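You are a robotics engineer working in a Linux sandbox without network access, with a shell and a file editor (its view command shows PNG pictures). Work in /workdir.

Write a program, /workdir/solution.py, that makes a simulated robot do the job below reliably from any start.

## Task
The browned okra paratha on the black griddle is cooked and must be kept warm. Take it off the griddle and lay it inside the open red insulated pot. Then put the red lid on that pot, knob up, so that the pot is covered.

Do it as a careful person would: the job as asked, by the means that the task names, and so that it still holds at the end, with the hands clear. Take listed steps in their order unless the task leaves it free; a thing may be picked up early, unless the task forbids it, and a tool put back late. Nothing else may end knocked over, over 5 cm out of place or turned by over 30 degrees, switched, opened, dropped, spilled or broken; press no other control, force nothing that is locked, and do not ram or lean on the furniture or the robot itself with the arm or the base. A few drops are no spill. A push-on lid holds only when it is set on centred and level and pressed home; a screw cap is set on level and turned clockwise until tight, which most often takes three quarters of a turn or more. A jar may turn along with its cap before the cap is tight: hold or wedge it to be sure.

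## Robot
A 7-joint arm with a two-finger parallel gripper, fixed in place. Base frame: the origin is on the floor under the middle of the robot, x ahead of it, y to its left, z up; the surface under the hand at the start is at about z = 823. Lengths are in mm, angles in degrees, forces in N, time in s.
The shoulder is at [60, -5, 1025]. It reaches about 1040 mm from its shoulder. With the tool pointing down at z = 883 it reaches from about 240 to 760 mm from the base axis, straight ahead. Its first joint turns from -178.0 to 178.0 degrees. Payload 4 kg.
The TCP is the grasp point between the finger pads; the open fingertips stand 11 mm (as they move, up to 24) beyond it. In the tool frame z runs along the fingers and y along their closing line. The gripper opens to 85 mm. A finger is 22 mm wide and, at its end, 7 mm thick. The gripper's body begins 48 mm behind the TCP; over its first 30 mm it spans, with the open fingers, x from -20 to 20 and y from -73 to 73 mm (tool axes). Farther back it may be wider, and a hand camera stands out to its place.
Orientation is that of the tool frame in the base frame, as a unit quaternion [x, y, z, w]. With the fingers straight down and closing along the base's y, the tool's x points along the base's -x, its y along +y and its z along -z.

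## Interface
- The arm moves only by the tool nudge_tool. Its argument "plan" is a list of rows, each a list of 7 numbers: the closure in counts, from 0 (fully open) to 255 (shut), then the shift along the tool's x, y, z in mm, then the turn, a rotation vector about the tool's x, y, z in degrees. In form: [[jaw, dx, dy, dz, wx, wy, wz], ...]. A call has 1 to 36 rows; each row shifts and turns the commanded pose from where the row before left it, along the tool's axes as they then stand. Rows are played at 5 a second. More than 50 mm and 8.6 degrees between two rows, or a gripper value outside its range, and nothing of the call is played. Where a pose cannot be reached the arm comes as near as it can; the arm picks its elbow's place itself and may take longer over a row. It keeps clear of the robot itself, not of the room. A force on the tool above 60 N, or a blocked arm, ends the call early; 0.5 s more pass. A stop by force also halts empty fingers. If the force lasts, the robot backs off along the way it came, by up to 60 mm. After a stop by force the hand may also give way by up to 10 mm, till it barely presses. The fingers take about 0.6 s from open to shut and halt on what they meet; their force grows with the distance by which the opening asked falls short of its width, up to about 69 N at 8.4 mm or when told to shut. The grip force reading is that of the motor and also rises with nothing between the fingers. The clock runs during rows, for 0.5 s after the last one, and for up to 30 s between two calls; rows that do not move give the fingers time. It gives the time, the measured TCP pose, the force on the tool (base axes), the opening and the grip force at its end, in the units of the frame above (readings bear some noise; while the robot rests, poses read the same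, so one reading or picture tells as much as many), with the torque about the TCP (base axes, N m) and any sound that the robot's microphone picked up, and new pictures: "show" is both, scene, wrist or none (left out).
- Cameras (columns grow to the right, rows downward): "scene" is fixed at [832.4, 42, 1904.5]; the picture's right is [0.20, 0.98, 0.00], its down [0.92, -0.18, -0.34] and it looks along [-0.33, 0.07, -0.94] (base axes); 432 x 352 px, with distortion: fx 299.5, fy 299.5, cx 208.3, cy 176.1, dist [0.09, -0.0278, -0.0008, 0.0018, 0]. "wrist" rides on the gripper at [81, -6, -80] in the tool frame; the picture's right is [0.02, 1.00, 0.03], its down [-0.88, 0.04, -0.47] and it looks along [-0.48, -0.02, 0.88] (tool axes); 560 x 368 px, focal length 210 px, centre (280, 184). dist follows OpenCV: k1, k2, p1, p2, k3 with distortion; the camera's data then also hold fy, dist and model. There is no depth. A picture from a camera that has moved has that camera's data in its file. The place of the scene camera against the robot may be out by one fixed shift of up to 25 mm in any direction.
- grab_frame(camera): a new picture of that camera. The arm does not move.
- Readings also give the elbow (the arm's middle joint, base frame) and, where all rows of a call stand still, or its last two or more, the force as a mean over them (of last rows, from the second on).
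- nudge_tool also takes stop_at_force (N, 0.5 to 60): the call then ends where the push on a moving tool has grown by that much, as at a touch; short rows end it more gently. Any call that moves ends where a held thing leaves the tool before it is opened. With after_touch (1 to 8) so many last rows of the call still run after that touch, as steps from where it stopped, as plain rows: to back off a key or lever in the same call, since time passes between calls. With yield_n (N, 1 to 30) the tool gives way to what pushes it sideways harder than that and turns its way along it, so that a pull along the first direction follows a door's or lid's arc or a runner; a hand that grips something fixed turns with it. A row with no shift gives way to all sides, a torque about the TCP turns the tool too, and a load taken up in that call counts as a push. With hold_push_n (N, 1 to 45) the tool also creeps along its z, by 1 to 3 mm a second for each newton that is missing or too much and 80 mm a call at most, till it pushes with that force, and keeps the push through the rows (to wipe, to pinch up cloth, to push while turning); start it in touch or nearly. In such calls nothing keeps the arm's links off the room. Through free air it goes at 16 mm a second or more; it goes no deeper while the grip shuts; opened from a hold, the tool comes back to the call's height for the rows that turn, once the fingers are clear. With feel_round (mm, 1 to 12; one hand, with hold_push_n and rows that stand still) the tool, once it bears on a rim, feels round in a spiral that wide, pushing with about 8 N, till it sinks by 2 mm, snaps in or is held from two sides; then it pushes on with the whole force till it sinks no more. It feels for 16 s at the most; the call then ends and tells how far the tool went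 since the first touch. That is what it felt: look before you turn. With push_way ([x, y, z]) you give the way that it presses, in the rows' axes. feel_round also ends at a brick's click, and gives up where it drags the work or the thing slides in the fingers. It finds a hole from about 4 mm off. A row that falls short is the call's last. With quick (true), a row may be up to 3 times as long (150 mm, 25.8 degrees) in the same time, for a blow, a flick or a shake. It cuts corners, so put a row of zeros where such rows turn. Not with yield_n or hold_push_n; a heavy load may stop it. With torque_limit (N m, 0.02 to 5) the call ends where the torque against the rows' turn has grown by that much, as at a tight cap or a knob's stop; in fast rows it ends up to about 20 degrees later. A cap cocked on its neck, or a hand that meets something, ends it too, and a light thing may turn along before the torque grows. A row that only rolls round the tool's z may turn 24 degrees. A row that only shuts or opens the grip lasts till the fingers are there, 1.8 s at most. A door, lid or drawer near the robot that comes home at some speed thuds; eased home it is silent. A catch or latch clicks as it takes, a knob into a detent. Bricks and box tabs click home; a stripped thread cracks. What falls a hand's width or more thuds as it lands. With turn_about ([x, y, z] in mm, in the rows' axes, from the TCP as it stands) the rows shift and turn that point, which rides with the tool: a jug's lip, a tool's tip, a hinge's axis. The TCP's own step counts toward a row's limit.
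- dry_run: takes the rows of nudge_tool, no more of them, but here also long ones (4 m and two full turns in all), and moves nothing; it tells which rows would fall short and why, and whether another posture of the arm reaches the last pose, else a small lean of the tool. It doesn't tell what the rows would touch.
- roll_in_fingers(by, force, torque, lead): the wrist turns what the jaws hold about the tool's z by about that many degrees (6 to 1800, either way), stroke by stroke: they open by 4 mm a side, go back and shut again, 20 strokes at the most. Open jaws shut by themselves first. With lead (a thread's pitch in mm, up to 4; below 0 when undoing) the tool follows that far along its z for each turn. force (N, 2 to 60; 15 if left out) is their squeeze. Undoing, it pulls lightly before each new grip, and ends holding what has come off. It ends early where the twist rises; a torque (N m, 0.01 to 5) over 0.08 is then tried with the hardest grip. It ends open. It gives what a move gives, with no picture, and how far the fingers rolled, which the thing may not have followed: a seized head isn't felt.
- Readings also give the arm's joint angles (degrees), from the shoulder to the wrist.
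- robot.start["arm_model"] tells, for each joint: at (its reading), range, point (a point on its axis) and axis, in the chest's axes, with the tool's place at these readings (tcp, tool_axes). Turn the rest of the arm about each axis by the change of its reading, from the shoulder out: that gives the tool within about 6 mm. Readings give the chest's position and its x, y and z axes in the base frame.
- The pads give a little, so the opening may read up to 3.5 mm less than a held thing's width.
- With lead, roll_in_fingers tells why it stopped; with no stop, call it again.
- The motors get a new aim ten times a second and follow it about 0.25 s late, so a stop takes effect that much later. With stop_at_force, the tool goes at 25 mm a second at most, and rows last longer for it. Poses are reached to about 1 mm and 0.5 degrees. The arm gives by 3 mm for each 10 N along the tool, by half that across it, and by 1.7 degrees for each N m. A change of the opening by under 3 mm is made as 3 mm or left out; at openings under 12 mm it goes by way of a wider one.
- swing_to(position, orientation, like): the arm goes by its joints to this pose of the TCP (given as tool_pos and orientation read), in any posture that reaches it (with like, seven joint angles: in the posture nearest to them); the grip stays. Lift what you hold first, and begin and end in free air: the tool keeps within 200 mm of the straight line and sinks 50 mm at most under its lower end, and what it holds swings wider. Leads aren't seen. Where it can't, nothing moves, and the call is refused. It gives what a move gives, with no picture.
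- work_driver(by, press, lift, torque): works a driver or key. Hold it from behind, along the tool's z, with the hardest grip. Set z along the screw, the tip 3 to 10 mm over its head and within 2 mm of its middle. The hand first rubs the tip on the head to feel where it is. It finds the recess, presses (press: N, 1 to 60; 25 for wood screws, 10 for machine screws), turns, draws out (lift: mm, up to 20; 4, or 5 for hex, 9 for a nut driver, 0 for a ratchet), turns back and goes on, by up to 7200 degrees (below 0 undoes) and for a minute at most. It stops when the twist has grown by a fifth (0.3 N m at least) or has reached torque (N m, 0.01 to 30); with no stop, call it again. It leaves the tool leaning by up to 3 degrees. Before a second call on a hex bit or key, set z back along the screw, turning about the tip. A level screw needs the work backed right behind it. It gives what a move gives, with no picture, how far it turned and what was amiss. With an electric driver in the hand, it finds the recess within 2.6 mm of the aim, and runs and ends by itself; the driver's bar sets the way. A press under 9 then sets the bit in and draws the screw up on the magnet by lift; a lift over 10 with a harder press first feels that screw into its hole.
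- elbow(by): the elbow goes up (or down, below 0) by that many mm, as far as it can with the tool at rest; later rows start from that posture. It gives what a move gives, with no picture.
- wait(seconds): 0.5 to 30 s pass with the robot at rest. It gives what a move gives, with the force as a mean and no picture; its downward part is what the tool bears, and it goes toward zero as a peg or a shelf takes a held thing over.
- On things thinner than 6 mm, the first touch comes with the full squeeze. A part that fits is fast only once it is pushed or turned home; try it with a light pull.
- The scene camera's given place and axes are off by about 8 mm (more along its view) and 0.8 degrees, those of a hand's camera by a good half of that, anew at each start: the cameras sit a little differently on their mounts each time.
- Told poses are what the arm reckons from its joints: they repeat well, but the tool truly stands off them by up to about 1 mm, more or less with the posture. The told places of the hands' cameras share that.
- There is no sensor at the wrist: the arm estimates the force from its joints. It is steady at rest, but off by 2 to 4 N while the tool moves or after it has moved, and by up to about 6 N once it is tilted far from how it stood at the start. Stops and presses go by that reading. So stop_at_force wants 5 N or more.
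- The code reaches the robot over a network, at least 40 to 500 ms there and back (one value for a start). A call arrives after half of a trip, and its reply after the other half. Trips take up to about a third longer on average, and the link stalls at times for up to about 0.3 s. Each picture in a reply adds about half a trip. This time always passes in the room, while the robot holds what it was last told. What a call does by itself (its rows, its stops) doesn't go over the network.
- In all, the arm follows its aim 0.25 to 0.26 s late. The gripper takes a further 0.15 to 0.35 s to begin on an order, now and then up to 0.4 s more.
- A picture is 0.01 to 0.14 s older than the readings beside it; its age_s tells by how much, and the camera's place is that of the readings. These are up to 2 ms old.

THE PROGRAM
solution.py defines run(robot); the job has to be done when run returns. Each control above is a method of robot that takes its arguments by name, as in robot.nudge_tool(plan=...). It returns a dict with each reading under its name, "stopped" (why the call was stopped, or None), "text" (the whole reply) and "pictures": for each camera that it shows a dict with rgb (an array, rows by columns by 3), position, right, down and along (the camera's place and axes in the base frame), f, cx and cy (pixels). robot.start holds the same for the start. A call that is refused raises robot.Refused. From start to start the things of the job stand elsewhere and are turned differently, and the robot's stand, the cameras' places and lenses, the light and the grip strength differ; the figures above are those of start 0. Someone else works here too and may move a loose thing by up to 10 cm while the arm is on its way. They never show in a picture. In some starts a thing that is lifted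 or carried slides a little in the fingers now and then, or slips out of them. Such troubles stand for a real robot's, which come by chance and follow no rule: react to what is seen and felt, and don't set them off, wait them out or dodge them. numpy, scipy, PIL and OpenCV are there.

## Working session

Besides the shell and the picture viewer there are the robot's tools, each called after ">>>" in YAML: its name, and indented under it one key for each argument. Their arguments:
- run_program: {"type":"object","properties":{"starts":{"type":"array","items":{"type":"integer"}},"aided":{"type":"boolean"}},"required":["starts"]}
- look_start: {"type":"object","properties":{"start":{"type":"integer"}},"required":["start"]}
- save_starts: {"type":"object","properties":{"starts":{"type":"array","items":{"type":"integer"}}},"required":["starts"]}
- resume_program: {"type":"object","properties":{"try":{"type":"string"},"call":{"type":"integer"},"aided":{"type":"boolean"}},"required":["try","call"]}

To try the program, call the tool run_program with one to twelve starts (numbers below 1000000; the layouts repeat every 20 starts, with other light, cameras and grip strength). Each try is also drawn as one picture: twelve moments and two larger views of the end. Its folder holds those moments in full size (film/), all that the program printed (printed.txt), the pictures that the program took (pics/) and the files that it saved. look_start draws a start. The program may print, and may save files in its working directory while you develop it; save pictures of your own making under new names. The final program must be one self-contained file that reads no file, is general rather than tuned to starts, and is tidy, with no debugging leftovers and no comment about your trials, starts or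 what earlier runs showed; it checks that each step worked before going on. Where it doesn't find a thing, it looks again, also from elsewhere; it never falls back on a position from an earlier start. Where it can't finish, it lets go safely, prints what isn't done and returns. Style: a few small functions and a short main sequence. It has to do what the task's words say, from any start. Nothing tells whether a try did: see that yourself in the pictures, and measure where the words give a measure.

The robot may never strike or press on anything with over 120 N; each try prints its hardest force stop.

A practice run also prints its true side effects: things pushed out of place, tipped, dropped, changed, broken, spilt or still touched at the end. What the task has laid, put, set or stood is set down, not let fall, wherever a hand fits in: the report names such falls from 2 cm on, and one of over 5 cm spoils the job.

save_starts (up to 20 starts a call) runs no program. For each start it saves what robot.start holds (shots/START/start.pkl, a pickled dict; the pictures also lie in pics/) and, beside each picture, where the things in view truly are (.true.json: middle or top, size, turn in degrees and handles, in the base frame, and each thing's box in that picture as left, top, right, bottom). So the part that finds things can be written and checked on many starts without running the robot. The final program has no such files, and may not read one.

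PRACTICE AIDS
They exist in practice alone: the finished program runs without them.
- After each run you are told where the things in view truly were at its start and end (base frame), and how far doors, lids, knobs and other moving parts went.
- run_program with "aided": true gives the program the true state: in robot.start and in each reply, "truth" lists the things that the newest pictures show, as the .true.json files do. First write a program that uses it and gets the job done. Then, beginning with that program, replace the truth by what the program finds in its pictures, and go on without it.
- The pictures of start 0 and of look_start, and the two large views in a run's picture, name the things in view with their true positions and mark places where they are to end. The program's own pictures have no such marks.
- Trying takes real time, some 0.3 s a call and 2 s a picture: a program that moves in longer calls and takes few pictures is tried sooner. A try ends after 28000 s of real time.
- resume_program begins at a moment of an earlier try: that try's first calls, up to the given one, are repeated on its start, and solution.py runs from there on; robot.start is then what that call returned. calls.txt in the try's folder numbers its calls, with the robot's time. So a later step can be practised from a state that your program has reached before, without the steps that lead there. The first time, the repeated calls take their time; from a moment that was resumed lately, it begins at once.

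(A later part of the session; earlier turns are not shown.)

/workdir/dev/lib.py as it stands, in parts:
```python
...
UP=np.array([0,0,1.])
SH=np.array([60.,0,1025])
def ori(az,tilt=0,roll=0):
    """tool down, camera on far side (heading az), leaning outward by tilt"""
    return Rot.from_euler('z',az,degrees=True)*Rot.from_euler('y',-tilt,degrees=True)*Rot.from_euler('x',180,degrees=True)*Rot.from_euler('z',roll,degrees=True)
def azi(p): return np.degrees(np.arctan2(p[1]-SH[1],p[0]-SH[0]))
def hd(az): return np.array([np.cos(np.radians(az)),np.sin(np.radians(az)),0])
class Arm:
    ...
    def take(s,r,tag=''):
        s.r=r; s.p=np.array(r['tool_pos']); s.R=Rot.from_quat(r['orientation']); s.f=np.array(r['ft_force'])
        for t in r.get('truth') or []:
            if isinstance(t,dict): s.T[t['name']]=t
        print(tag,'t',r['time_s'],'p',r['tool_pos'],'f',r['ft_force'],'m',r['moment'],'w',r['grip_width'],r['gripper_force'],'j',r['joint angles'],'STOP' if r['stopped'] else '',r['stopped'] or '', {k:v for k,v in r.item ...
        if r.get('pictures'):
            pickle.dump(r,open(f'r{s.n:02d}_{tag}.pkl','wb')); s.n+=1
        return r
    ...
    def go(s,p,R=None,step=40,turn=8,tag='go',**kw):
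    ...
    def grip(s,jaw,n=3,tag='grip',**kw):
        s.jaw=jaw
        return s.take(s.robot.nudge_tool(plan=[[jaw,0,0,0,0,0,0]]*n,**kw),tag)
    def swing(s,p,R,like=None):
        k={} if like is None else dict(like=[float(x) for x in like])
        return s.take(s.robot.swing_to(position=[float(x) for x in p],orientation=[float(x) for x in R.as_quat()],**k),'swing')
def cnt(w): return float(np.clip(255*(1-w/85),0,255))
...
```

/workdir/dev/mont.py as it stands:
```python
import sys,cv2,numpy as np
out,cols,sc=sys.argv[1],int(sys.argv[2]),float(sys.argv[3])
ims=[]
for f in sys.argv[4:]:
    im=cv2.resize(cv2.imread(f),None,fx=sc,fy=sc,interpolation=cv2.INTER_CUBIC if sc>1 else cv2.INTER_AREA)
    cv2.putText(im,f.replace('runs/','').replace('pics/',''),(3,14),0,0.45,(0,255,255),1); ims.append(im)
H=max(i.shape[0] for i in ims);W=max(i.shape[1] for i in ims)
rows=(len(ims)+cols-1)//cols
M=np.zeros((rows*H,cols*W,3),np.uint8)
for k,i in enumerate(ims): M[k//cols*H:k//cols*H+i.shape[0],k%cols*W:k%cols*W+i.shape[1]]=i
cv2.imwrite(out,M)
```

```bash
cd /workdir; d=$(ls -d runs/* | tail -1); cat $d/printed.txt; python dev/mont.py pics/a.png 3 1.1 $(ls $d/pics/*.png | tail -n +3)
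```

```text
start t 0.0 p [429.8, -163.8, 1127.7] f [0.0, 0.0, 0.0] m [0.0, 0.0, 0.0] w 85.3 0.0 j [-2.5, 12.7, 28.7, 78.2, -6.2, 90.6, -149.5]   
swing t 8.4 p [452.3, 79.7, 1174.8] f [-0.6, -1.5, -1.6] m [0.17, -0.15, -0.02] w 85.3 0.2 j [11.2, -2.6, -0.1, 88.9, 0.0, 73.8, 0.1]   
go t 11.7 p [846.9, 159.1, 1042.8] f [0.0, -0.5, -2.2] m [0.08, -0.09, 0.06] w 55.1 0.0 j [11.5, 56.4, 1.3, 22.6, -1.3, 73.3, 0.4]   
    err [-0.7 -0.1 -0.3] 0.43
above t 13.0 p [848.3, 159.4, 991.6] f [0.8, 1.8, -2.5] m [-0.12, 0.08, -0.07] w 55.1 0.0 j [11.6, 54.4, 1.0, 36.7, -1.2, 60.4, 0.5]   
    err [0.7 0.2 0.5] 0.51
touch t 17.2 p [849.0, 159.4, 976.4] f [0.1, 1.8, 0.0] m [-0.23, 0.0, -0.06] w 55.1 0.4 j [11.7, 54.9, 1.1, 38.4, -1.0, 58.5, 0.5] STOP stopped in row 16: the force on the tool changed by as much as was asked; the commanded pose now lies on the row's line, as far along as the tool got {'stopped in row 16': "the force on the tool changed by as much as was asked; the commanded pose now lies on the row's line, as far along as the tool got"}
    err [ 1.4  0.2 13.3] 0.3
grip t 18.7 p [848.9, 159.4, 976.4] f [0.1, 1.8, 0.1] m [-0.22, 0.0, -0.06] w 55.1 0.5 j [11.7, 54.9, 1.1, 38.4, -1.0, 58.5, 0.5]   {'mean force': [0.04, 1.87, 0.02]}
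w45 t 25.0 p [848.6, 159.8, 977.6] f [0.6, 2.9, 2.7] m [-0.15, 0.2, 0.0] w 45.2 0.8 j [11.5, 55.2, 0.9, 37.3, -1.3, 59.6, 0.6]   {'mean force': [0.61, 2.87, 2.54]}
{'name': 'okra paratha', 'centre': [911.0, 172.0, 955.0], 'corners': [[1001.0, 222.0, 957.0], [873.0, 261.0, 958.0], [811.0, 141.0, 959.0], [945.0, 82.0, 957.0]], 'top_z': 960.0}
w35 t 27.5 p [848.9, 159.4, 978.6] f [-1.0, 1.3, 2.2] m [-0.07, -0.12, -0.04] w 35.7 0.1 j [11.6, 54.8, 1.0, 38.1, -1.0, 58.8, 0.6]   {'mean force': [-0.52, 2.16, 2.64]}
{'name': 'okra paratha', 'centre': [911.0, 172.0, 955.0], 'corners': [[1001.0, 222.0, 957.0], [871.0, 259.0, 958.0], [811.0, 141.0, 959.0], [950.0, 84.0, 956.0]], 'top_z': 960.0}
w25 t 29.7 p [848.8, 160.4, 979.4] f [-1.1, 1.0, 3.4] m [0.08, -0.19, 0.04] w 22.9 1.3 j [11.6, 55.0, 1.0, 37.5, -1.1, 59.3, 0.7]   {'mean force': [-1.16, 1.05, 3.11]}
{'name': 'okra paratha', 'centre': [911.0, 172.0, 955.0], 'corners': [[1004.0, 214.0, 959.0], [870.0, 258.0, 958.0], [810.0, 142.0, 959.0], [943.0, 82.0, 957.0]], 'top_z': 960.0}
w16 t 31.7 p [848.6, 160.5, 979.6] f [-0.9, 1.1, 3.1] m [0.14, -0.23, 0.01] w 15.1 1.2 j [11.6, 54.7, 0.9, 38.3, -1.1, 58.6, 0.7]   {'mean force': [-0.95, 1.07, 3.07]}
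{'name': 'okra paratha', 'centre': [911.0, 172.0, 955.0], 'corners': [[1004.0, 214.0, 959.0], [875.0, 259.0, 957.0], [810.0, 142.0, 959.0], [942.0, 82.0, 957.0]], 'top_z': 960.0}
w10 t 33.6 p [848.8, 159.7, 980.1] f [-1.8, 0.6, 4.9] m [-0.06, -0.18, -0.05] w 10.4 0.0 j [11.5, 54.7, 0.8, 38.2, -1.1, 58.6, 0.9]   {'mean force': [-1.27, 0.96, 3.79]}
{'name': 'okra paratha', 'centre': [911.0, 173.0, 955.0], 'corners': [[1001.0, 222.0, 957.0], [872.0, 256.0, 956.0], [815.0, 138.0, 961.0], [944.0, 85.0, 956.0]], 'top_z': 965.0}
lift t 35.2 p [849.0, 159.6, 994.4] f [-1.4, 0.1, -1.5] m [-0.06, -0.13, -0.12] w 10.4 0.1 j [11.8, 55.4, 1.4, 33.9, -0.9, 63.0, 0.1] STOP stopped in row 4: the held thing left the tool; the commanded pose is now the measured one {'stopped in row 4': 'the held thing left the tool; the commanded pose is now the measured one'}
    err [  0.2  -0.1 -15.7] 0.41
{'name': 'okra paratha', 'centre': [910.0, 173.0, 958.0], 'corners': [[1001.0, 222.0, 957.0], [872.0, 256.0, 957.0], [813.0, 144.0, 971.0], [944.0, 85.0, 956.0]], 'top_z': 980.0}
lift t 38.5 p [809.5, 151.4, 1093.7] f [-0.2, 0.6, -2.4] m [-0.14, -0.2, -0.09] w 10.4 0.1 j [11.5, 47.5, 1.0, 31.8, -1.1, 72.7, 0.2]   
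    err [-0.3 -0.3 -0.7] 0.32
{'name': 'okra paratha', 'centre': [900.0, 170.0, 955.0], 'corners': [[996.0, 211.0, 958.0], [859.0, 254.0, 958.0], [798.0, 140.0, 961.0], [935.0, 83.0, 955.0]], 'top_z': 962.0}
```

View /workdir/pics/a.png

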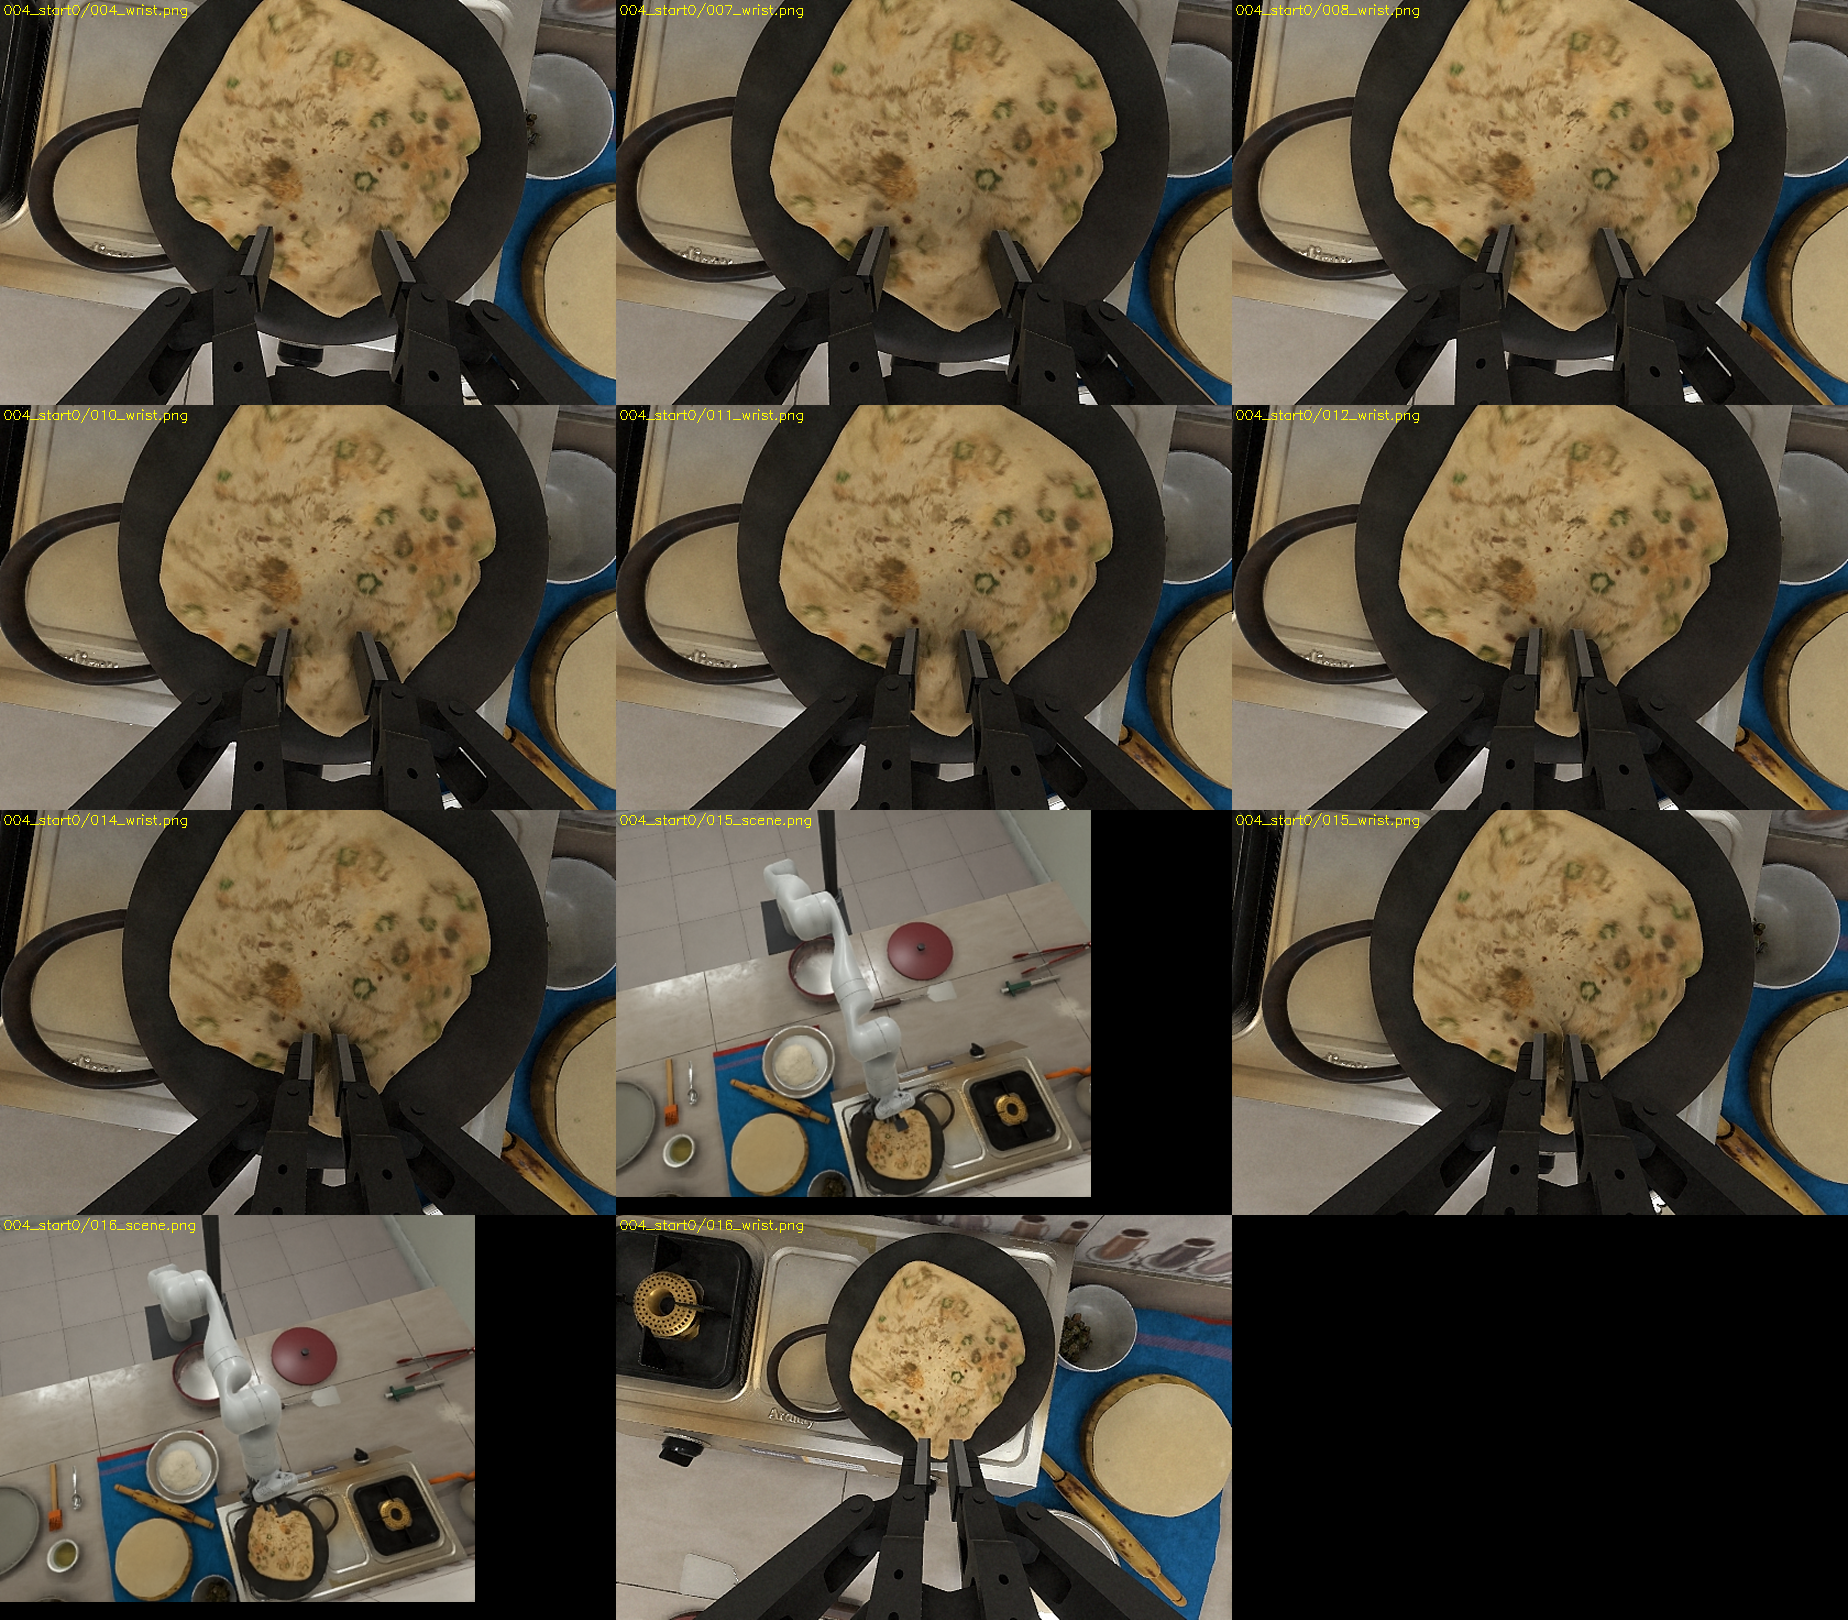

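```bash
cd /workdir; cat runs/004_start0/calls.txt | cut -c1-150; cat > dev/e3.py <<'EOF'
def run(robot):
    a=Arm(robot,cnt(55))
    az=11.4; u=hd(az); R=ori(az,28)
    ws=list(np.arange(52,4,-3.5))+[5,5,5]
    a.jaw=cnt(5)
    a.take(robot.nudge_tool(plan=[[cnt(w),0,0,0.01,0,0,0] for w in ws],show='wrist'),'close')
    print(a.T['okra paratha'])
    a.go(a.p+UP*30,R,step=5,show='wrist',tag='lift')
    print(a.T['okra paratha'])
    a.go(a.p+UP*100-u*20,ori(az,35),step=10,show='both',tag='lift')
    print(a.T['okra paratha'])
    a.go(a.p+UP*70-u*60,ori(az,35),step=10,show='both',tag='lift')
    print(a.T['okra paratha'])
EOF
cat dev/lib.py dev/e3.py > solution.py
```

```text
1 8.4 s swing_to
2 11.7 s nudge_tool
3 13.0 s nudge_tool
4 17.2 s nudge_tool
5 18.7 s nudge_tool
6 25.0 s nudge_tool
7 27.5 s nudge_tool
8 29.7 s nudge_tool
9 31.7 s nudge_tool
10 33.6 s nudge_tool
11 35.2 s nudge_tool
12 38.5 s nudge_tool
```

>>> resume_program:
  try: "runs/004_start0"
  call: 5
  aided: true

```text
start 0: the program ran to its end; ended at 49 s after 4 calls; force stops 0; side effects: paratha is still touched; picture: runs/005_start0/film.png
truly, at the start (base frame, mm): okra paratha middle [911.0, 172.0, 955.0]; casserole top [334.0, 68.0, 831.0], turned 9.0 degrees; casserole lid middle [314.0, 431.0, 841.0], turned -72.0 degrees; insulated bread casserole middle [334.0, 68.0, 858.0], turned 9.0 degrees; steel flour plate middle [631.0, -64.0, 843.0], turned -86.0 degrees; wooden rolling pin middle [740.0, -141.0, 843.0], turned -123.0 degrees; teaspoon middle [621.0, -407.0, 830.0], turned 3.0 degrees
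truly, at the end (base frame, mm): okra paratha middle [779.0, 147.0, 1058.0]; casserole top [334.0, 68.0, 831.0], turned 9.0 degrees; casserole lid middle [314.0, 431.0, 841.0], turned -72.0 degrees; insulated bread casserole middle [334.0, 68.0, 858.0], turned 9.0 degrees; iron griddle pan middle [910.0, 196.0, 959.0], turned -86.0 degrees; gas stove middle [888.0, 334.0, 877.0], turned -86.0 degrees; steel flour plate middle [631.0, -64.0, 843.0], turned -86.0 degrees; fried okra slice middle [991.0, -26.0, 843.0], turned 96.0 degrees; fried okra slice middle [978.0, -36.0, 838.0], turned 59.0 degrees; left burner knob middle [717.0, 478.0, 897.0], turned to 0.0 degrees (shut 0.0, open 170.0); fried okra slice middle [1008.0, -15.0, 844.0], turned 122.0 degrees; wooden rolling pin middle [740.0, -141.0, 843.0], turned -123.0 degrees; white bowl middle [1013.0, -33.0, 849.0], turned -86.0 degrees; fried okra slice middle [1027.0, 1.0, 840.0], turned 65.0 degrees; brass burner head middle [895.0, 496.0, 931.0], turned -86.0 degrees; fried okra slice middle [1018.0, -25.0, 845.0], turned -167.0 degrees
truly, parts that move: right burner knob turns from 0 (shut) to 170 (open) degrees: 0 at the start, 0 to 0 on the way, 0 at the end; left burner knob turns from 0 (shut) to 170 (open) degrees: 0 at the start, 0 to 0 on the way, 0 at the end
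start t 18.7 p [848.8, 159.4, 976.3] f [0.1, 1.8, 0.1] m [-0.22, 0.0, -0.06] w 55.1 0.3 j [11.7, 54.9, 1.1, 38.4, -1.0, 58.5, 0.5]   {'mean force': [0.04, 1.87, 0.02]}
close t 40.4 p [848.7, 160.2, 980.0] f [-0.7, 1.5, 3.8] m [-0.01, -0.05, 0.04] w 5.5 0.8 j [11.6, 54.8, 0.9, 38.0, -1.1, 58.9, 0.8]   {'mean force': [-0.02, 2.25, 2.8]}
{'name': 'okra paratha', 'centre': [910.0, 173.0, 955.0], 'corners': [[1004.0, 214.0, 959.0], [873.0, 257.0, 957.0], [812.0, 137.0, 959.0], [945.0, 85.0, 956.0]], 'top_z': 964.0}
lift t 42.6 p [848.5, 159.4, 1004.9] f [-1.2, 0.5, -1.9] m [0.04, -0.14, -0.21] w 5.5 0.7 j [11.6, 55.4, 1.1, 31.8, -1.2, 65.1, 0.3]   
    err [-0.2 -0.8 -5.1] 0.35
{'name': 'okra paratha', 'centre': [910.0, 172.0, 960.0], 'corners': [[1001.0, 222.0, 957.0], [871.0, 255.0, 956.0], [812.0, 138.0, 973.0], [953.0, 89.0, 956.0]], 'top_z': 989.0}
lift t 45.8 p [828.7, 154.9, 1105.3] f [0.2, -0.5, -1.8] m [0.05, 0.11, -0.02] w 5.5 0.8 j [11.7, 44.4, 1.0, 39.3, -0.7, 61.4, 0.3]   
    err [-0.2 -0.5  0.4] 0.18
{'name': 'okra paratha', 'centre': [860.0, 160.0, 1003.0], 'corners': [[943.0, 197.0, 954.0], [876.0, 230.0, 955.0], [797.0, 141.0, 1082.0], [864.0, 90.0, 962.0]], 'top_z': 1093.0}
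lift t 48.9 p [770.0, 143.9, 1175.2] f [-1.3, 1.9, -3.5] m [-0.07, -0.18, -0.19] w 5.5 0.9 j [11.7, 34.5, 0.8, 45.0, -0.4, 65.7, 0.1]   
    err [ 0.1  0.9 -0.1] 0.26
{'name': 'okra paratha', 'centre': [778.0, 146.0, 1057.0], 'corners': [[816.0, 187.0, 961.0], [771.0, 203.0, 1012.0], [731.0, 105.0, 1031.0], [768.0, 107.0, 987.0]], 'top_z': 1166.0}
```

```bash
cd /workdir; d=$(ls -d runs/* | tail -1); cat $d/printed.txt; python dev/mont.py pics/a.png 3 1 $(ls $d/pics/*.png | tail -n 6)
```

```text
start t 18.7 p [848.8, 159.4, 976.3] f [0.1, 1.8, 0.1] m [-0.22, 0.0, -0.06] w 55.1 0.3 j [11.7, 54.9, 1.1, 38.4, -1.0, 58.5, 0.5]   {'mean force': [0.04, 1.87, 0.02]}
close t 40.4 p [848.7, 160.2, 980.0] f [-0.7, 1.5, 3.8] m [-0.01, -0.05, 0.04] w 5.5 0.8 j [11.6, 54.8, 0.9, 38.0, -1.1, 58.9, 0.8]   {'mean force': [-0.02, 2.25, 2.8]}
{'name': 'okra paratha', 'centre': [910.0, 173.0, 955.0], 'corners': [[1004.0, 214.0, 959.0], [873.0, 257.0, 957.0], [812.0, 137.0, 959.0], [945.0, 85.0, 956.0]], 'top_z': 964.0}
lift t 42.6 p [848.5, 159.4, 1004.9] f [-1.2, 0.5, -1.9] m [0.04, -0.14, -0.21] w 5.5 0.7 j [11.6, 55.4, 1.1, 31.8, -1.2, 65.1, 0.3]   
    err [-0.2 -0.8 -5.1] 0.35
{'name': 'okra paratha', 'centre': [910.0, 172.0, 960.0], 'corners': [[1001.0, 222.0, 957.0], [871.0, 255.0, 956.0], [812.0, 138.0, 973.0], [953.0, 89.0, 956.0]], 'top_z': 989.0}
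lift t 45.8 p [828.7, 154.9, 1105.3] f [0.2, -0.5, -1.8] m [0.05, 0.11, -0.02] w 5.5 0.8 j [11.7, 44.4, 1.0, 39.3, -0.7, 61.4, 0.3]   
    err [-0.2 -0.5  0.4] 0.18
{'name': 'okra paratha', 'centre': [860.0, 160.0, 1003.0], 'corners': [[943.0, 197.0, 954.0], [876.0, 230.0, 955.0], [797.0, 141.0, 1082.0], [864.0, 90.0, 962.0]], 'top_z': 1093.0}
lift t 48.9 p [770.0, 143.9, 1175.2] f [-1.3, 1.9, -3.5] m [-0.07, -0.18, -0.19] w 5.5 0.9 j [11.7, 34.5, 0.8, 45.0, -0.4, 65.7, 0.1]   
    err [ 0.1  0.9 -0.1] 0.26
{'name': 'okra paratha', 'centre': [778.0, 146.0, 1057.0], 'corners': [[816.0, 187.0, 961.0], [771.0, 203.0, 1012.0], [731.0, 105.0, 1031.0], [768.0, 107.0, 987.0]], 'top_z': 1166.0}
```

View /workdir/pics/a.png

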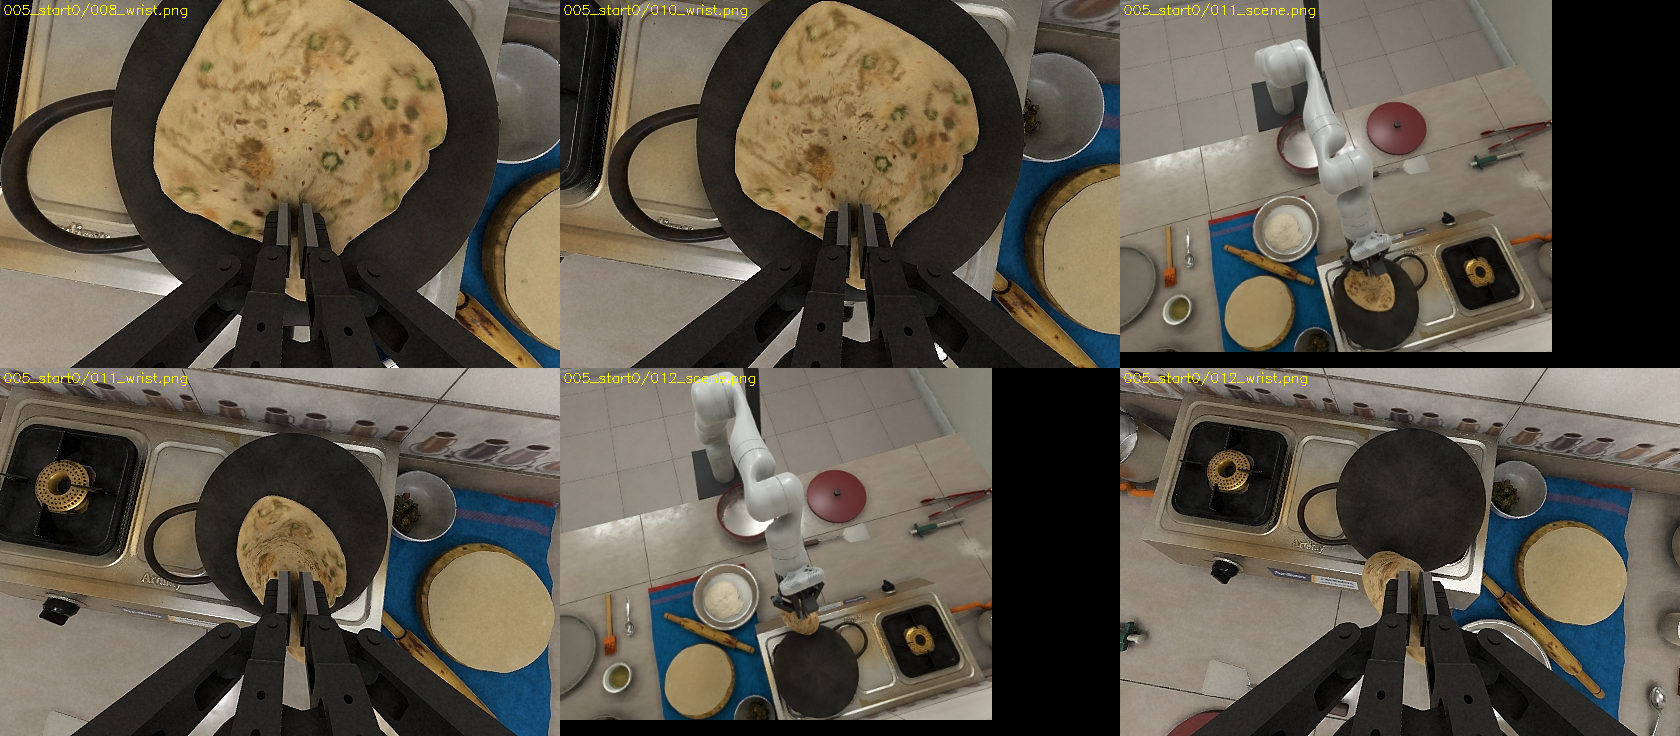

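```bash
cd /workdir; cat runs/005_start0/calls.txt | cut -c1-150; cat > dev/e4.py <<'EOF'
def run(robot):
    a=Arm(robot,cnt(5))
    pot=np.array([334,68,831.]); az=azi(pot); u=hd(az)
    a.go(a.p+UP*25-u*20,step=12)
    def at(s,h,t,**k):
        R=ori(az,t); a.go(pot+u*s+UP*h-R.apply([0,0,24]),R,**k)
        if 'show' in k: print(a.T['okra paratha'])
    at(170,290,28,step=25)
    at(130,222,28,step=15,show='both',tag='a')
    at(50,200,28,step=12,show='both',tag='b')
    at(-15,130,20,step=12,show='both',tag='c')
    at(-55,70,5,step=12,show='wrist',tag='d')
    at(-62,18,0,step=10,show='both',tag='e')
    a.grip(cnt(35),1,show='wrist',tag='open')
    at(-40,200,10,step=30,show='both',tag='up')
EOF
cat dev/lib.py dev/e4.py > solution.py
```

```text
1 8.4 s swing_to
2 11.7 s nudge_tool
3 13.0 s nudge_tool
4 17.2 s nudge_tool
5 18.7 s nudge_tool
6 40.4 s nudge_tool
7 42.6 s nudge_tool
8 45.8 s nudge_tool
9 48.9 s nudge_tool
```

>>> resume_program:
  try: "runs/005_start0"
  call: 9
  aided: true

```text
start 0: the program ran to its end; ended at 70 s after 9 calls; force stops 0; side effects: none; picture: runs/006_start0/film.png
truly, at the start (base frame, mm): okra paratha middle [911.0, 172.0, 955.0]; casserole top [334.0, 68.0, 831.0], turned 9.0 degrees; casserole lid middle [314.0, 431.0, 841.0], turned -72.0 degrees; insulated bread casserole middle [334.0, 68.0, 858.0], turned 9.0 degrees; steel flour plate middle [631.0, -64.0, 843.0], turned -86.0 degrees; wooden rolling pin middle [740.0, -141.0, 843.0], turned -123.0 degrees; teaspoon middle [621.0, -407.0, 830.0], turned 3.0 degrees
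truly, at the end (base frame, mm): okra paratha middle [310.0, 62.0, 835.0]; casserole top [334.0, 68.0, 831.0], turned 9.0 degrees; casserole lid middle [314.0, 431.0, 841.0], turned -72.0 degrees; insulated bread casserole middle [334.0, 68.0, 858.0], turned 9.0 degrees; steel turner middle [491.0, 351.0, 831.0], turned -88.0 degrees; steel flour plate middle [631.0, -64.0, 843.0], turned -86.0 degrees
truly, parts that move: right burner knob turns from 0 (shut) to 170 (open) degrees: 0 at the start, 0 to 0 on the way, 0 at the end; left burner knob turns from 0 (shut) to 170 (open) degrees: 0 at the start, 0 to 0 on the way, 0 at the end
4, 1200.5] f [0.4, 0.7, -2.7] m [-0.03, -0.03, -0.03] w 5.5 1.0 j [11.5, 31.7, 0.7, 45.0, -0.4, 68.3, 0.3]   
    err [ 0.  -0.6  0.5] 0.0
go t 53.7 p [488.1, 105.4, 1142.2] f [-0.4, 1.8, -3.2] m [0.01, -0.05, -0.06] w 5.5 0.9 j [11.0, -2.5, -2.1, 98.1, -0.8, 56.0, 1.1]   
    err [ 0.  -0.8  0. ] 0.4
a t 55.7 p [449.4, 96.6, 1074.3] f [-0.4, -1.9, -2.7] m [0.28, -0.11, 0.28] w 5.5 0.0 j [10.7, -5.8, -2.5, 113.5, -0.9, 44.5, 1.3]   
    err [0.2 0.  0.1] 0.21
{'name': 'okra paratha', 'centre': [451.0, 97.0, 953.0], 'corners': [[467.0, 67.0, 900.0], [448.0, 154.0, 880.0], [412.0, 129.0, 924.0], [425.0, 37.0, 931.0]], 'top_z': 1068.0}
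b t 58.2 p [371.0, 77.3, 1052.4] f [-1.5, 0.9, -1.5] m [0.06, -0.17, -0.04] w 5.5 0.8 j [10.5, -16.8, -2.0, 125.6, -1.9, 43.3, 2.5]   
    err [-0.6 -0.   0.2] 0.21
{'name': 'okra paratha', 'centre': [406.0, 86.0, 939.0], 'corners': [[452.0, 119.0, 845.0], [408.0, 154.0, 898.0], [343.0, 51.0, 1037.0], [434.0, 20.0, 897.0]], 'top_z': 1043.0}
c t 60.9 p [311.9, 63.2, 983.3] f [0.1, 1.3, -1.1] m [-0.05, 0.02, 0.07] w 5.5 0.5 j [10.2, -16.7, -2.3, 135.9, -1.9, 40.6, 2.2]   
    err [ 0.4  0.8 -0.3] 0.32
{'name': 'okra paratha', 'centre': [326.0, 70.0, 876.0], 'corners': [[400.0, 55.0, 832.0], [389.0, 133.0, 833.0], [259.0, 95.0, 863.0], [309.0, -3.0, 850.0]], 'top_z': 976.0}
d t 63.3 p [278.2, 53.7, 925.4] f [0.9, 1.2, -1.4] m [-0.12, 0.22, 0.12] w 5.5 0.2 j [9.8, -4.9, -3.9, 136.9, 0.0, 42.9, 0.0]   
    err [-0.4 -0.5  0.5] 0.45
{'name': 'okra paratha', 'centre': [309.0, 63.0, 850.0], 'corners': [[389.0, 125.0, 834.0], [254.0, 120.0, 832.0], [243.0, 27.0, 917.0], [364.0, 1.0, 833.0]], 'top_z': 919.0}
e t 65.4 p [273.5, 53.3, 872.6] f [0.3, 1.0, 0.2] m [-0.12, 0.12, 0.17] w 5.5 1.1 j [10.2, 6.3, -3.8, 139.8, 0.8, 34.1, -0.5]   
    err [-0.3  0.2 -0.4] 0.23
{'name': 'okra paratha', 'centre': [309.0, 63.0, 837.0], 'corners': [[393.0, 122.0, 832.0], [264.0, 136.0, 834.0], [248.0, 15.0, 852.0], [359.0, -11.0, 833.0]], 'top_z': 878.0}
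open t 67.2 p [273.6, 53.4, 872.9] f [0.3, 1.0, 0.2] m [-0.13, 0.11, 0.18] w 35.7 0.0 j [10.2, 6.2, -3.8, 139.8, 0.7, 34.1, -0.4]   {'mean force': [0.25, 1.03, 0.14]}
up t 69.5 p [292.3, 56.4, 1055.3] f [-0.4, 0.4, -1.0] m [-0.1, -0.04, -0.12] w 35.7 0.0 j [8.9, -16.6, -2.5, 119.0, -1.6, 67.8, 3.0]   
    err [ 1.2 -1.   0.7] 0.33
{'name': 'okra paratha', 'centre': [310.0, 62.0, 835.0], 'corners': [[393.0, 122.0, 832.0], [266.0, 138.0, 834.0], [252.0, 9.0, 854.0], [357.0, -17.0, 833.0]], 'top_z': 873.0}
```

```bash
cd /workdir; d=$(ls -d runs/* | tail -1); grep -v err $d/printed.txt | sed 's/ m \[[^]]*\]//; s/ j \[[^]]*\]//'; python dev/mont.py pics/a.png 4 0.9 $(ls $d/pics/*.png | tail -n 12)
```

```text
start t 48.9 p [770.1, 143.8, 1175.0] f [-1.3, 1.9, -3.5] w 5.5 0.2   
go t 50.6 p [750.7, 138.4, 1200.5] f [0.4, 0.7, -2.7] w 5.5 1.0   
go t 53.7 p [488.1, 105.4, 1142.2] f [-0.4, 1.8, -3.2] w 5.5 0.9   
a t 55.7 p [449.4, 96.6, 1074.3] f [-0.4, -1.9, -2.7] w 5.5 0.0   
{'name': 'okra paratha', 'centre': [451.0, 97.0, 953.0], 'corners': [[467.0, 67.0, 900.0], [448.0, 154.0, 880.0], [412.0, 129.0, 924.0], [425.0, 37.0, 931.0]], 'top_z': 1068.0}
b t 58.2 p [371.0, 77.3, 1052.4] f [-1.5, 0.9, -1.5] w 5.5 0.8   
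{'name': 'okra paratha', 'centre': [406.0, 86.0, 939.0], 'corners': [[452.0, 119.0, 845.0], [408.0, 154.0, 898.0], [343.0, 51.0, 1037.0], [434.0, 20.0, 897.0]], 'top_z': 1043.0}
c t 60.9 p [311.9, 63.2, 983.3] f [0.1, 1.3, -1.1] w 5.5 0.5   
{'name': 'okra paratha', 'centre': [326.0, 70.0, 876.0], 'corners': [[400.0, 55.0, 832.0], [389.0, 133.0, 833.0], [259.0, 95.0, 863.0], [309.0, -3.0, 850.0]], 'top_z': 976.0}
d t 63.3 p [278.2, 53.7, 925.4] f [0.9, 1.2, -1.4] w 5.5 0.2   
{'name': 'okra paratha', 'centre': [309.0, 63.0, 850.0], 'corners': [[389.0, 125.0, 834.0], [254.0, 120.0, 832.0], [243.0, 27.0, 917.0], [364.0, 1.0, 833.0]], 'top_z': 919.0}
e t 65.4 p [273.5, 53.3, 872.6] f [0.3, 1.0, 0.2] w 5.5 1.1   
{'name': 'okra paratha', 'centre': [309.0, 63.0, 837.0], 'corners': [[393.0, 122.0, 832.0], [264.0, 136.0, 834.0], [248.0, 15.0, 852.0], [359.0, -11.0, 833.0]], 'top_z': 878.0}
open t 67.2 p [273.6, 53.4, 872.9] f [0.3, 1.0, 0.2] w 35.7 0.0   {'mean force': [0.25, 1.03, 0.14]}
up t 69.5 p [292.3, 56.4, 1055.3] f [-0.4, 0.4, -1.0] w 35.7 0.0   
{'name': 'okra paratha', 'centre': [310.0, 62.0, 835.0], 'corners': [[393.0, 122.0, 832.0], [266.0, 138.0, 834.0], [252.0, 9.0, 854.0], [357.0, -17.0, 833.0]], 'top_z': 873.0}
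```

View /workdir/pics/a.png

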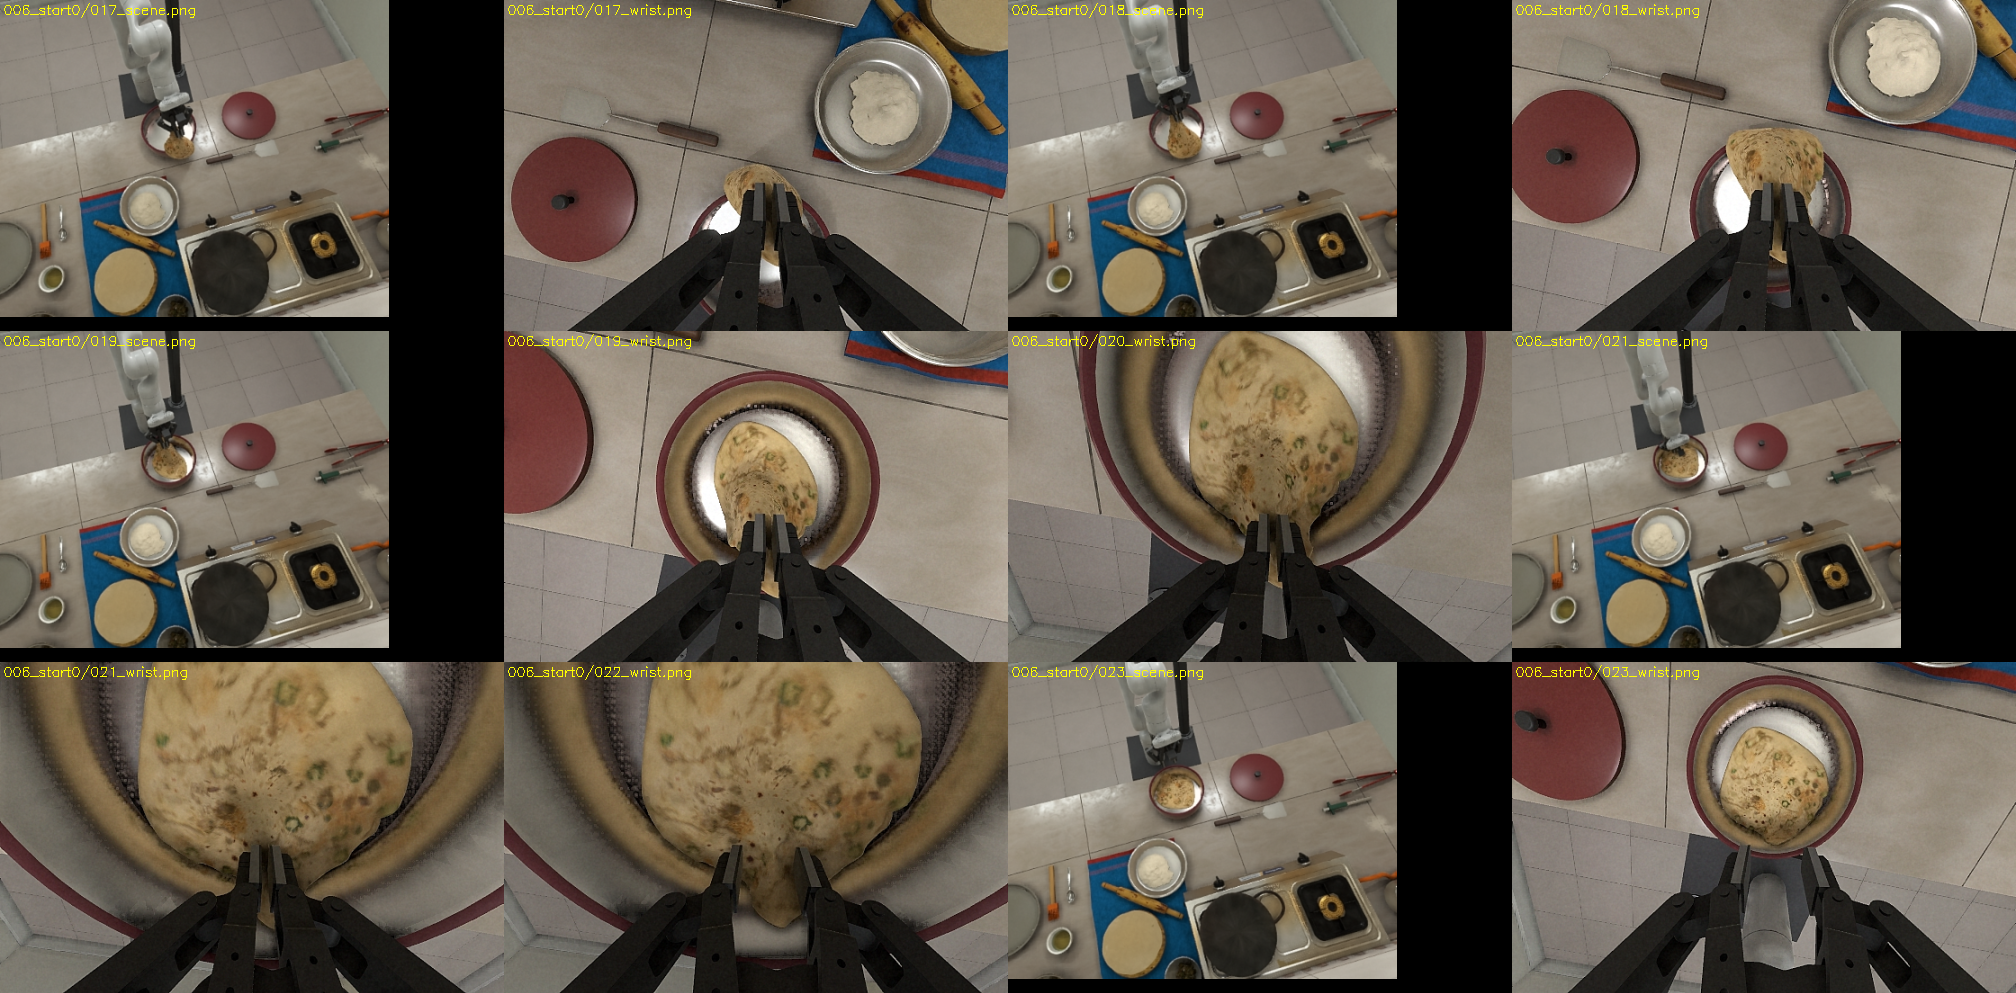

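```bash
cd /workdir; cat > dev/e5.py <<'EOF'
def run(robot):
    a=Arm(robot)
    P=np.array(a.T['okra paratha']['centre']); pot=np.array(a.T['insulated bread casserole']['centre']); lid=np.array(a.T['casserole lid']['centre'])
    pot[2]=lid[2]=a.T['casserole lid']['foot_top_z'][0]
    az=azi(P); u=hd(az)
    a.swing(SH+u*400+UP*150,ori(az,20),like=[az,10,0,80,0,70,0])
    a.go(pot+UP*250,ori(azi(pot)+90,0),show='wrist',tag='pot')
    a.go(pot+UP*250,ori(azi(pot),0),show='wrist',tag='pot')
    a.go(pot+UP*250,ori(azi(pot)-90,0),show='wrist',tag='pot')
    a.go(lid+UP*200,ori(20,0),show='wrist',tag='lid')
    a.go(lid+UP*60+hd(-45)*190,ori(45,0),show='wrist',tag='side')
    a.go(lid+UP*100,ori(30,0))
    a.jaw=cnt(50)
    a.go(lid+UP*62)
    a.go(lid+UP*30,step=1.5,stop_at_force=6,tag='touch')
    a.go(a.p+UP*3.5,show='wrist',tag='at')
    a.grip(255,1,show='wrist')
    g=a.p.copy()
    a.go(g+UP*110,step=20,show='wrist',tag='lift'); print(a.T['casserole lid'])
    h=g[2]-lid[2]
    a.go(pot+UP*(h+110),show='both',tag='over'); print(a.T['casserole lid'])
    for dx in (10,6,3,0):
        a.go(pot+UP*(h+80)+hd(30)*dx)
        a.go(pot+UP*(h+40)+hd(30)*dx,step=2,stop_at_force=7,tag=f'set{dx}',show='wrist'); print(a.T['casserole lid'],a.T['insulated bread casserole'])
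        if dx: a.go(a.p+UP*20)
    a.grip(cnt(60),1)
    a.go(pot+UP*250,show='both',tag='done');print(a.T['casserole lid'],a.T['insulated bread casserole'])
    a.go(pot+UP*150+hd(90)*260,ori(0,0))
    a.go(pot+UP*45+hd(90)*260,ori(0,0),show='wrist',tag='side');print(a.T['casserole lid'],a.T['insulated bread casserole'])
EOF
cat dev/lib.py dev/e5.py > solution.py
```

```text
(no output)
```

>>> run_program:
  starts: [0]
  aided: true

```text
start 0: the program ran to its end; ended at 68 s after 28 calls; force stops 0; side effects: none; picture: runs/007_start0/film.png
truly, at the start (base frame, mm): okra paratha middle [911.0, 172.0, 955.0]; casserole top [334.0, 68.0, 831.0], turned 9.0 degrees; casserole lid middle [314.0, 431.0, 841.0], turned -72.0 degrees; insulated bread casserole middle [334.0, 68.0, 858.0], turned 9.0 degrees; steel flour plate middle [631.0, -64.0, 843.0], turned -86.0 degrees; wooden rolling pin middle [740.0, -141.0, 843.0], turned -123.0 degrees; teaspoon middle [621.0, -407.0, 830.0], turned 3.0 degrees
truly, at the end (base frame, mm): okra paratha middle [911.0, 172.0, 955.0]; casserole lid middle [334.0, 68.0, 911.0], turned -71.0 degrees; insulated bread casserole middle [333.0, 69.0, 858.0], turned 8.0 degrees; steel turner middle [491.0, 351.0, 831.0], turned -88.0 degrees; lighter plunger middle [529.0, 663.0, 834.0], slid to -0.0 (shut 0.0, open 14.0); left burner knob middle [717.0, 478.0, 897.0], turned to 0.0 degrees (shut 0.0, open 170.0); right burner knob middle [741.0, 151.0, 897.0], turned to 0.0 degrees (shut 0.0, open 170.0)
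truly, parts that move: right burner knob turns from 0 (shut) to 170 (open) degrees: 0 at the start, 0 to 0 on the way, 0 at the end; lighter plunger slides from 0 (shut) to 14 (open) mm: -0 at the start, -0 to -0 on the way, -0 at the end; left burner knob turns from 0 (shut) to 170 (open) degrees: 0 at the start, 0 to 0 on the way, 0 at the end
ulated bread casserole', 'centre': [334.0, 68.0, 858.0], 'size': [232.0, 232.0, 71.0], 'yaw': 8.0, 'tilt': 0, 'foot_top_z': [823.0, 894.0]}
go t 57.3 p [337.1, 69.2, 952.0] f [0.3, 0.9, -2.8] m [-0.23, 0.06, -0.15] w 27.3 67.3 j [-7.3, 5.0, -22.7, 120.9, 2.5, 54.4, 13.2]   
    err [-0.4  0.1  0.9] 0.72
go t 58.3 p [333.5, 68.2, 938.5] f [-1.2, 0.6, -2.0] m [-0.09, 0.03, 0.17] w 27.3 67.4 j [-7.1, 5.9, -22.6, 123.0, 3.0, 51.5, 12.6]   
    err [-0.5  0.2 -0.4] 0.0
set0 t 60.5 p [334.1, 67.7, 930.2] f [0.7, 0.4, -2.1] m [-0.11, 0.08, 0.04] w 27.3 67.7 j [-6.5, 6.8, -22.6, 124.1, 4.0, 49.5, 11.4] STOP stopped in row 7: the force on the tool changed by as much as was asked; the commanded pose now lies on the row's line, as far along as the tool got {'stopped in row 7': "the force on the tool changed by as much as was asked; the commanded pose now lies on the row's line, as far along as the tool got"}
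    err [ 0.1 -0.3 31.3] 0.41
{'name': 'casserole lid', 'centre': [334.0, 68.0, 912.0], 'size': [241.0, 241.0, 37.0], 'yaw': -71.0, 'tilt': 1, 'foot_top_z': [890.0, 934.0]} {'name': 'insulated bread casserole', 'centre': [333.0, 69.0, 858.0], 'size': [232.0, 232.0, 71.0], 'yaw': 8.0, 'tilt': 0, 'foot_top_z': [823.0, 894.0]}
grip t 62.0 p [334.3, 67.7, 930.5] f [0.2, 0.7, -0.1] m [-0.19, 0.03, 0.04] w 60.0 0.0 j [-6.5, 6.8, -22.6, 124.1, 4.0, 49.5, 11.4]   {'mean force': [0.25, 0.66, -0.68]}
done t 63.8 p [333.3, 67.8, 1072.5] f [-0.6, 1.8, -0.7] m [-0.25, 0.05, -0.15] w 60.0 0.1 j [-8.3, -3.5, -20.5, 104.7, -1.0, 78.3, 18.0]   
    err [-0.7 -0.2 -0.5] 0.25
{'name': 'casserole lid', 'centre': [334.0, 68.0, 911.0], 'size': [241.0, 241.0, 37.0], 'yaw': -71.0, 'tilt': 0, 'foot_top_z': [893.0, 930.0]} {'name': 'insulated bread casserole', 'centre': [333.0, 69.0, 858.0], 'size': [232.0, 232.0, 71.0], 'yaw': 8.0, 'tilt': 0, 'foot_top_z': [823.0, 894.0]}
go t 66.6 p [334.7, 328.3, 973.0] f [1.0, -1.4, 0.2] m [0.09, 0.16, -0.12] w 60.0 0.0 j [33.9, 22.0, -22.0, 95.1, 8.6, 64.7, -58.5]   
    err [0.7 0.3 0. ] 0.47
side t 68.1 p [334.2, 327.3, 868.0] f [0.3, 0.4, -0.3] m [-0.17, 0.11, 0.02] w 60.0 0.2 j [36.6, 30.0, -19.1, 104.8, 13.0, 47.3, -61.9]   
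    err [ 0.2 -0.7  0. ] 0.38
{'name': 'casserole lid', 'centre': [334.0, 68.0, 911.0], 'size': [241.0, 241.0, 37.0], 'yaw': -71.0, 'tilt': 0, 'foot_top_z': [893.0, 930.0]} {'name': 'insulated bread casserole', 'centre': [333.0, 69.0, 858.0], 'size': [232.0, 232.0, 71.0], 'yaw': 8.0, 'tilt': 0, 'foot_top_z': [823.0, 894.0]}
```

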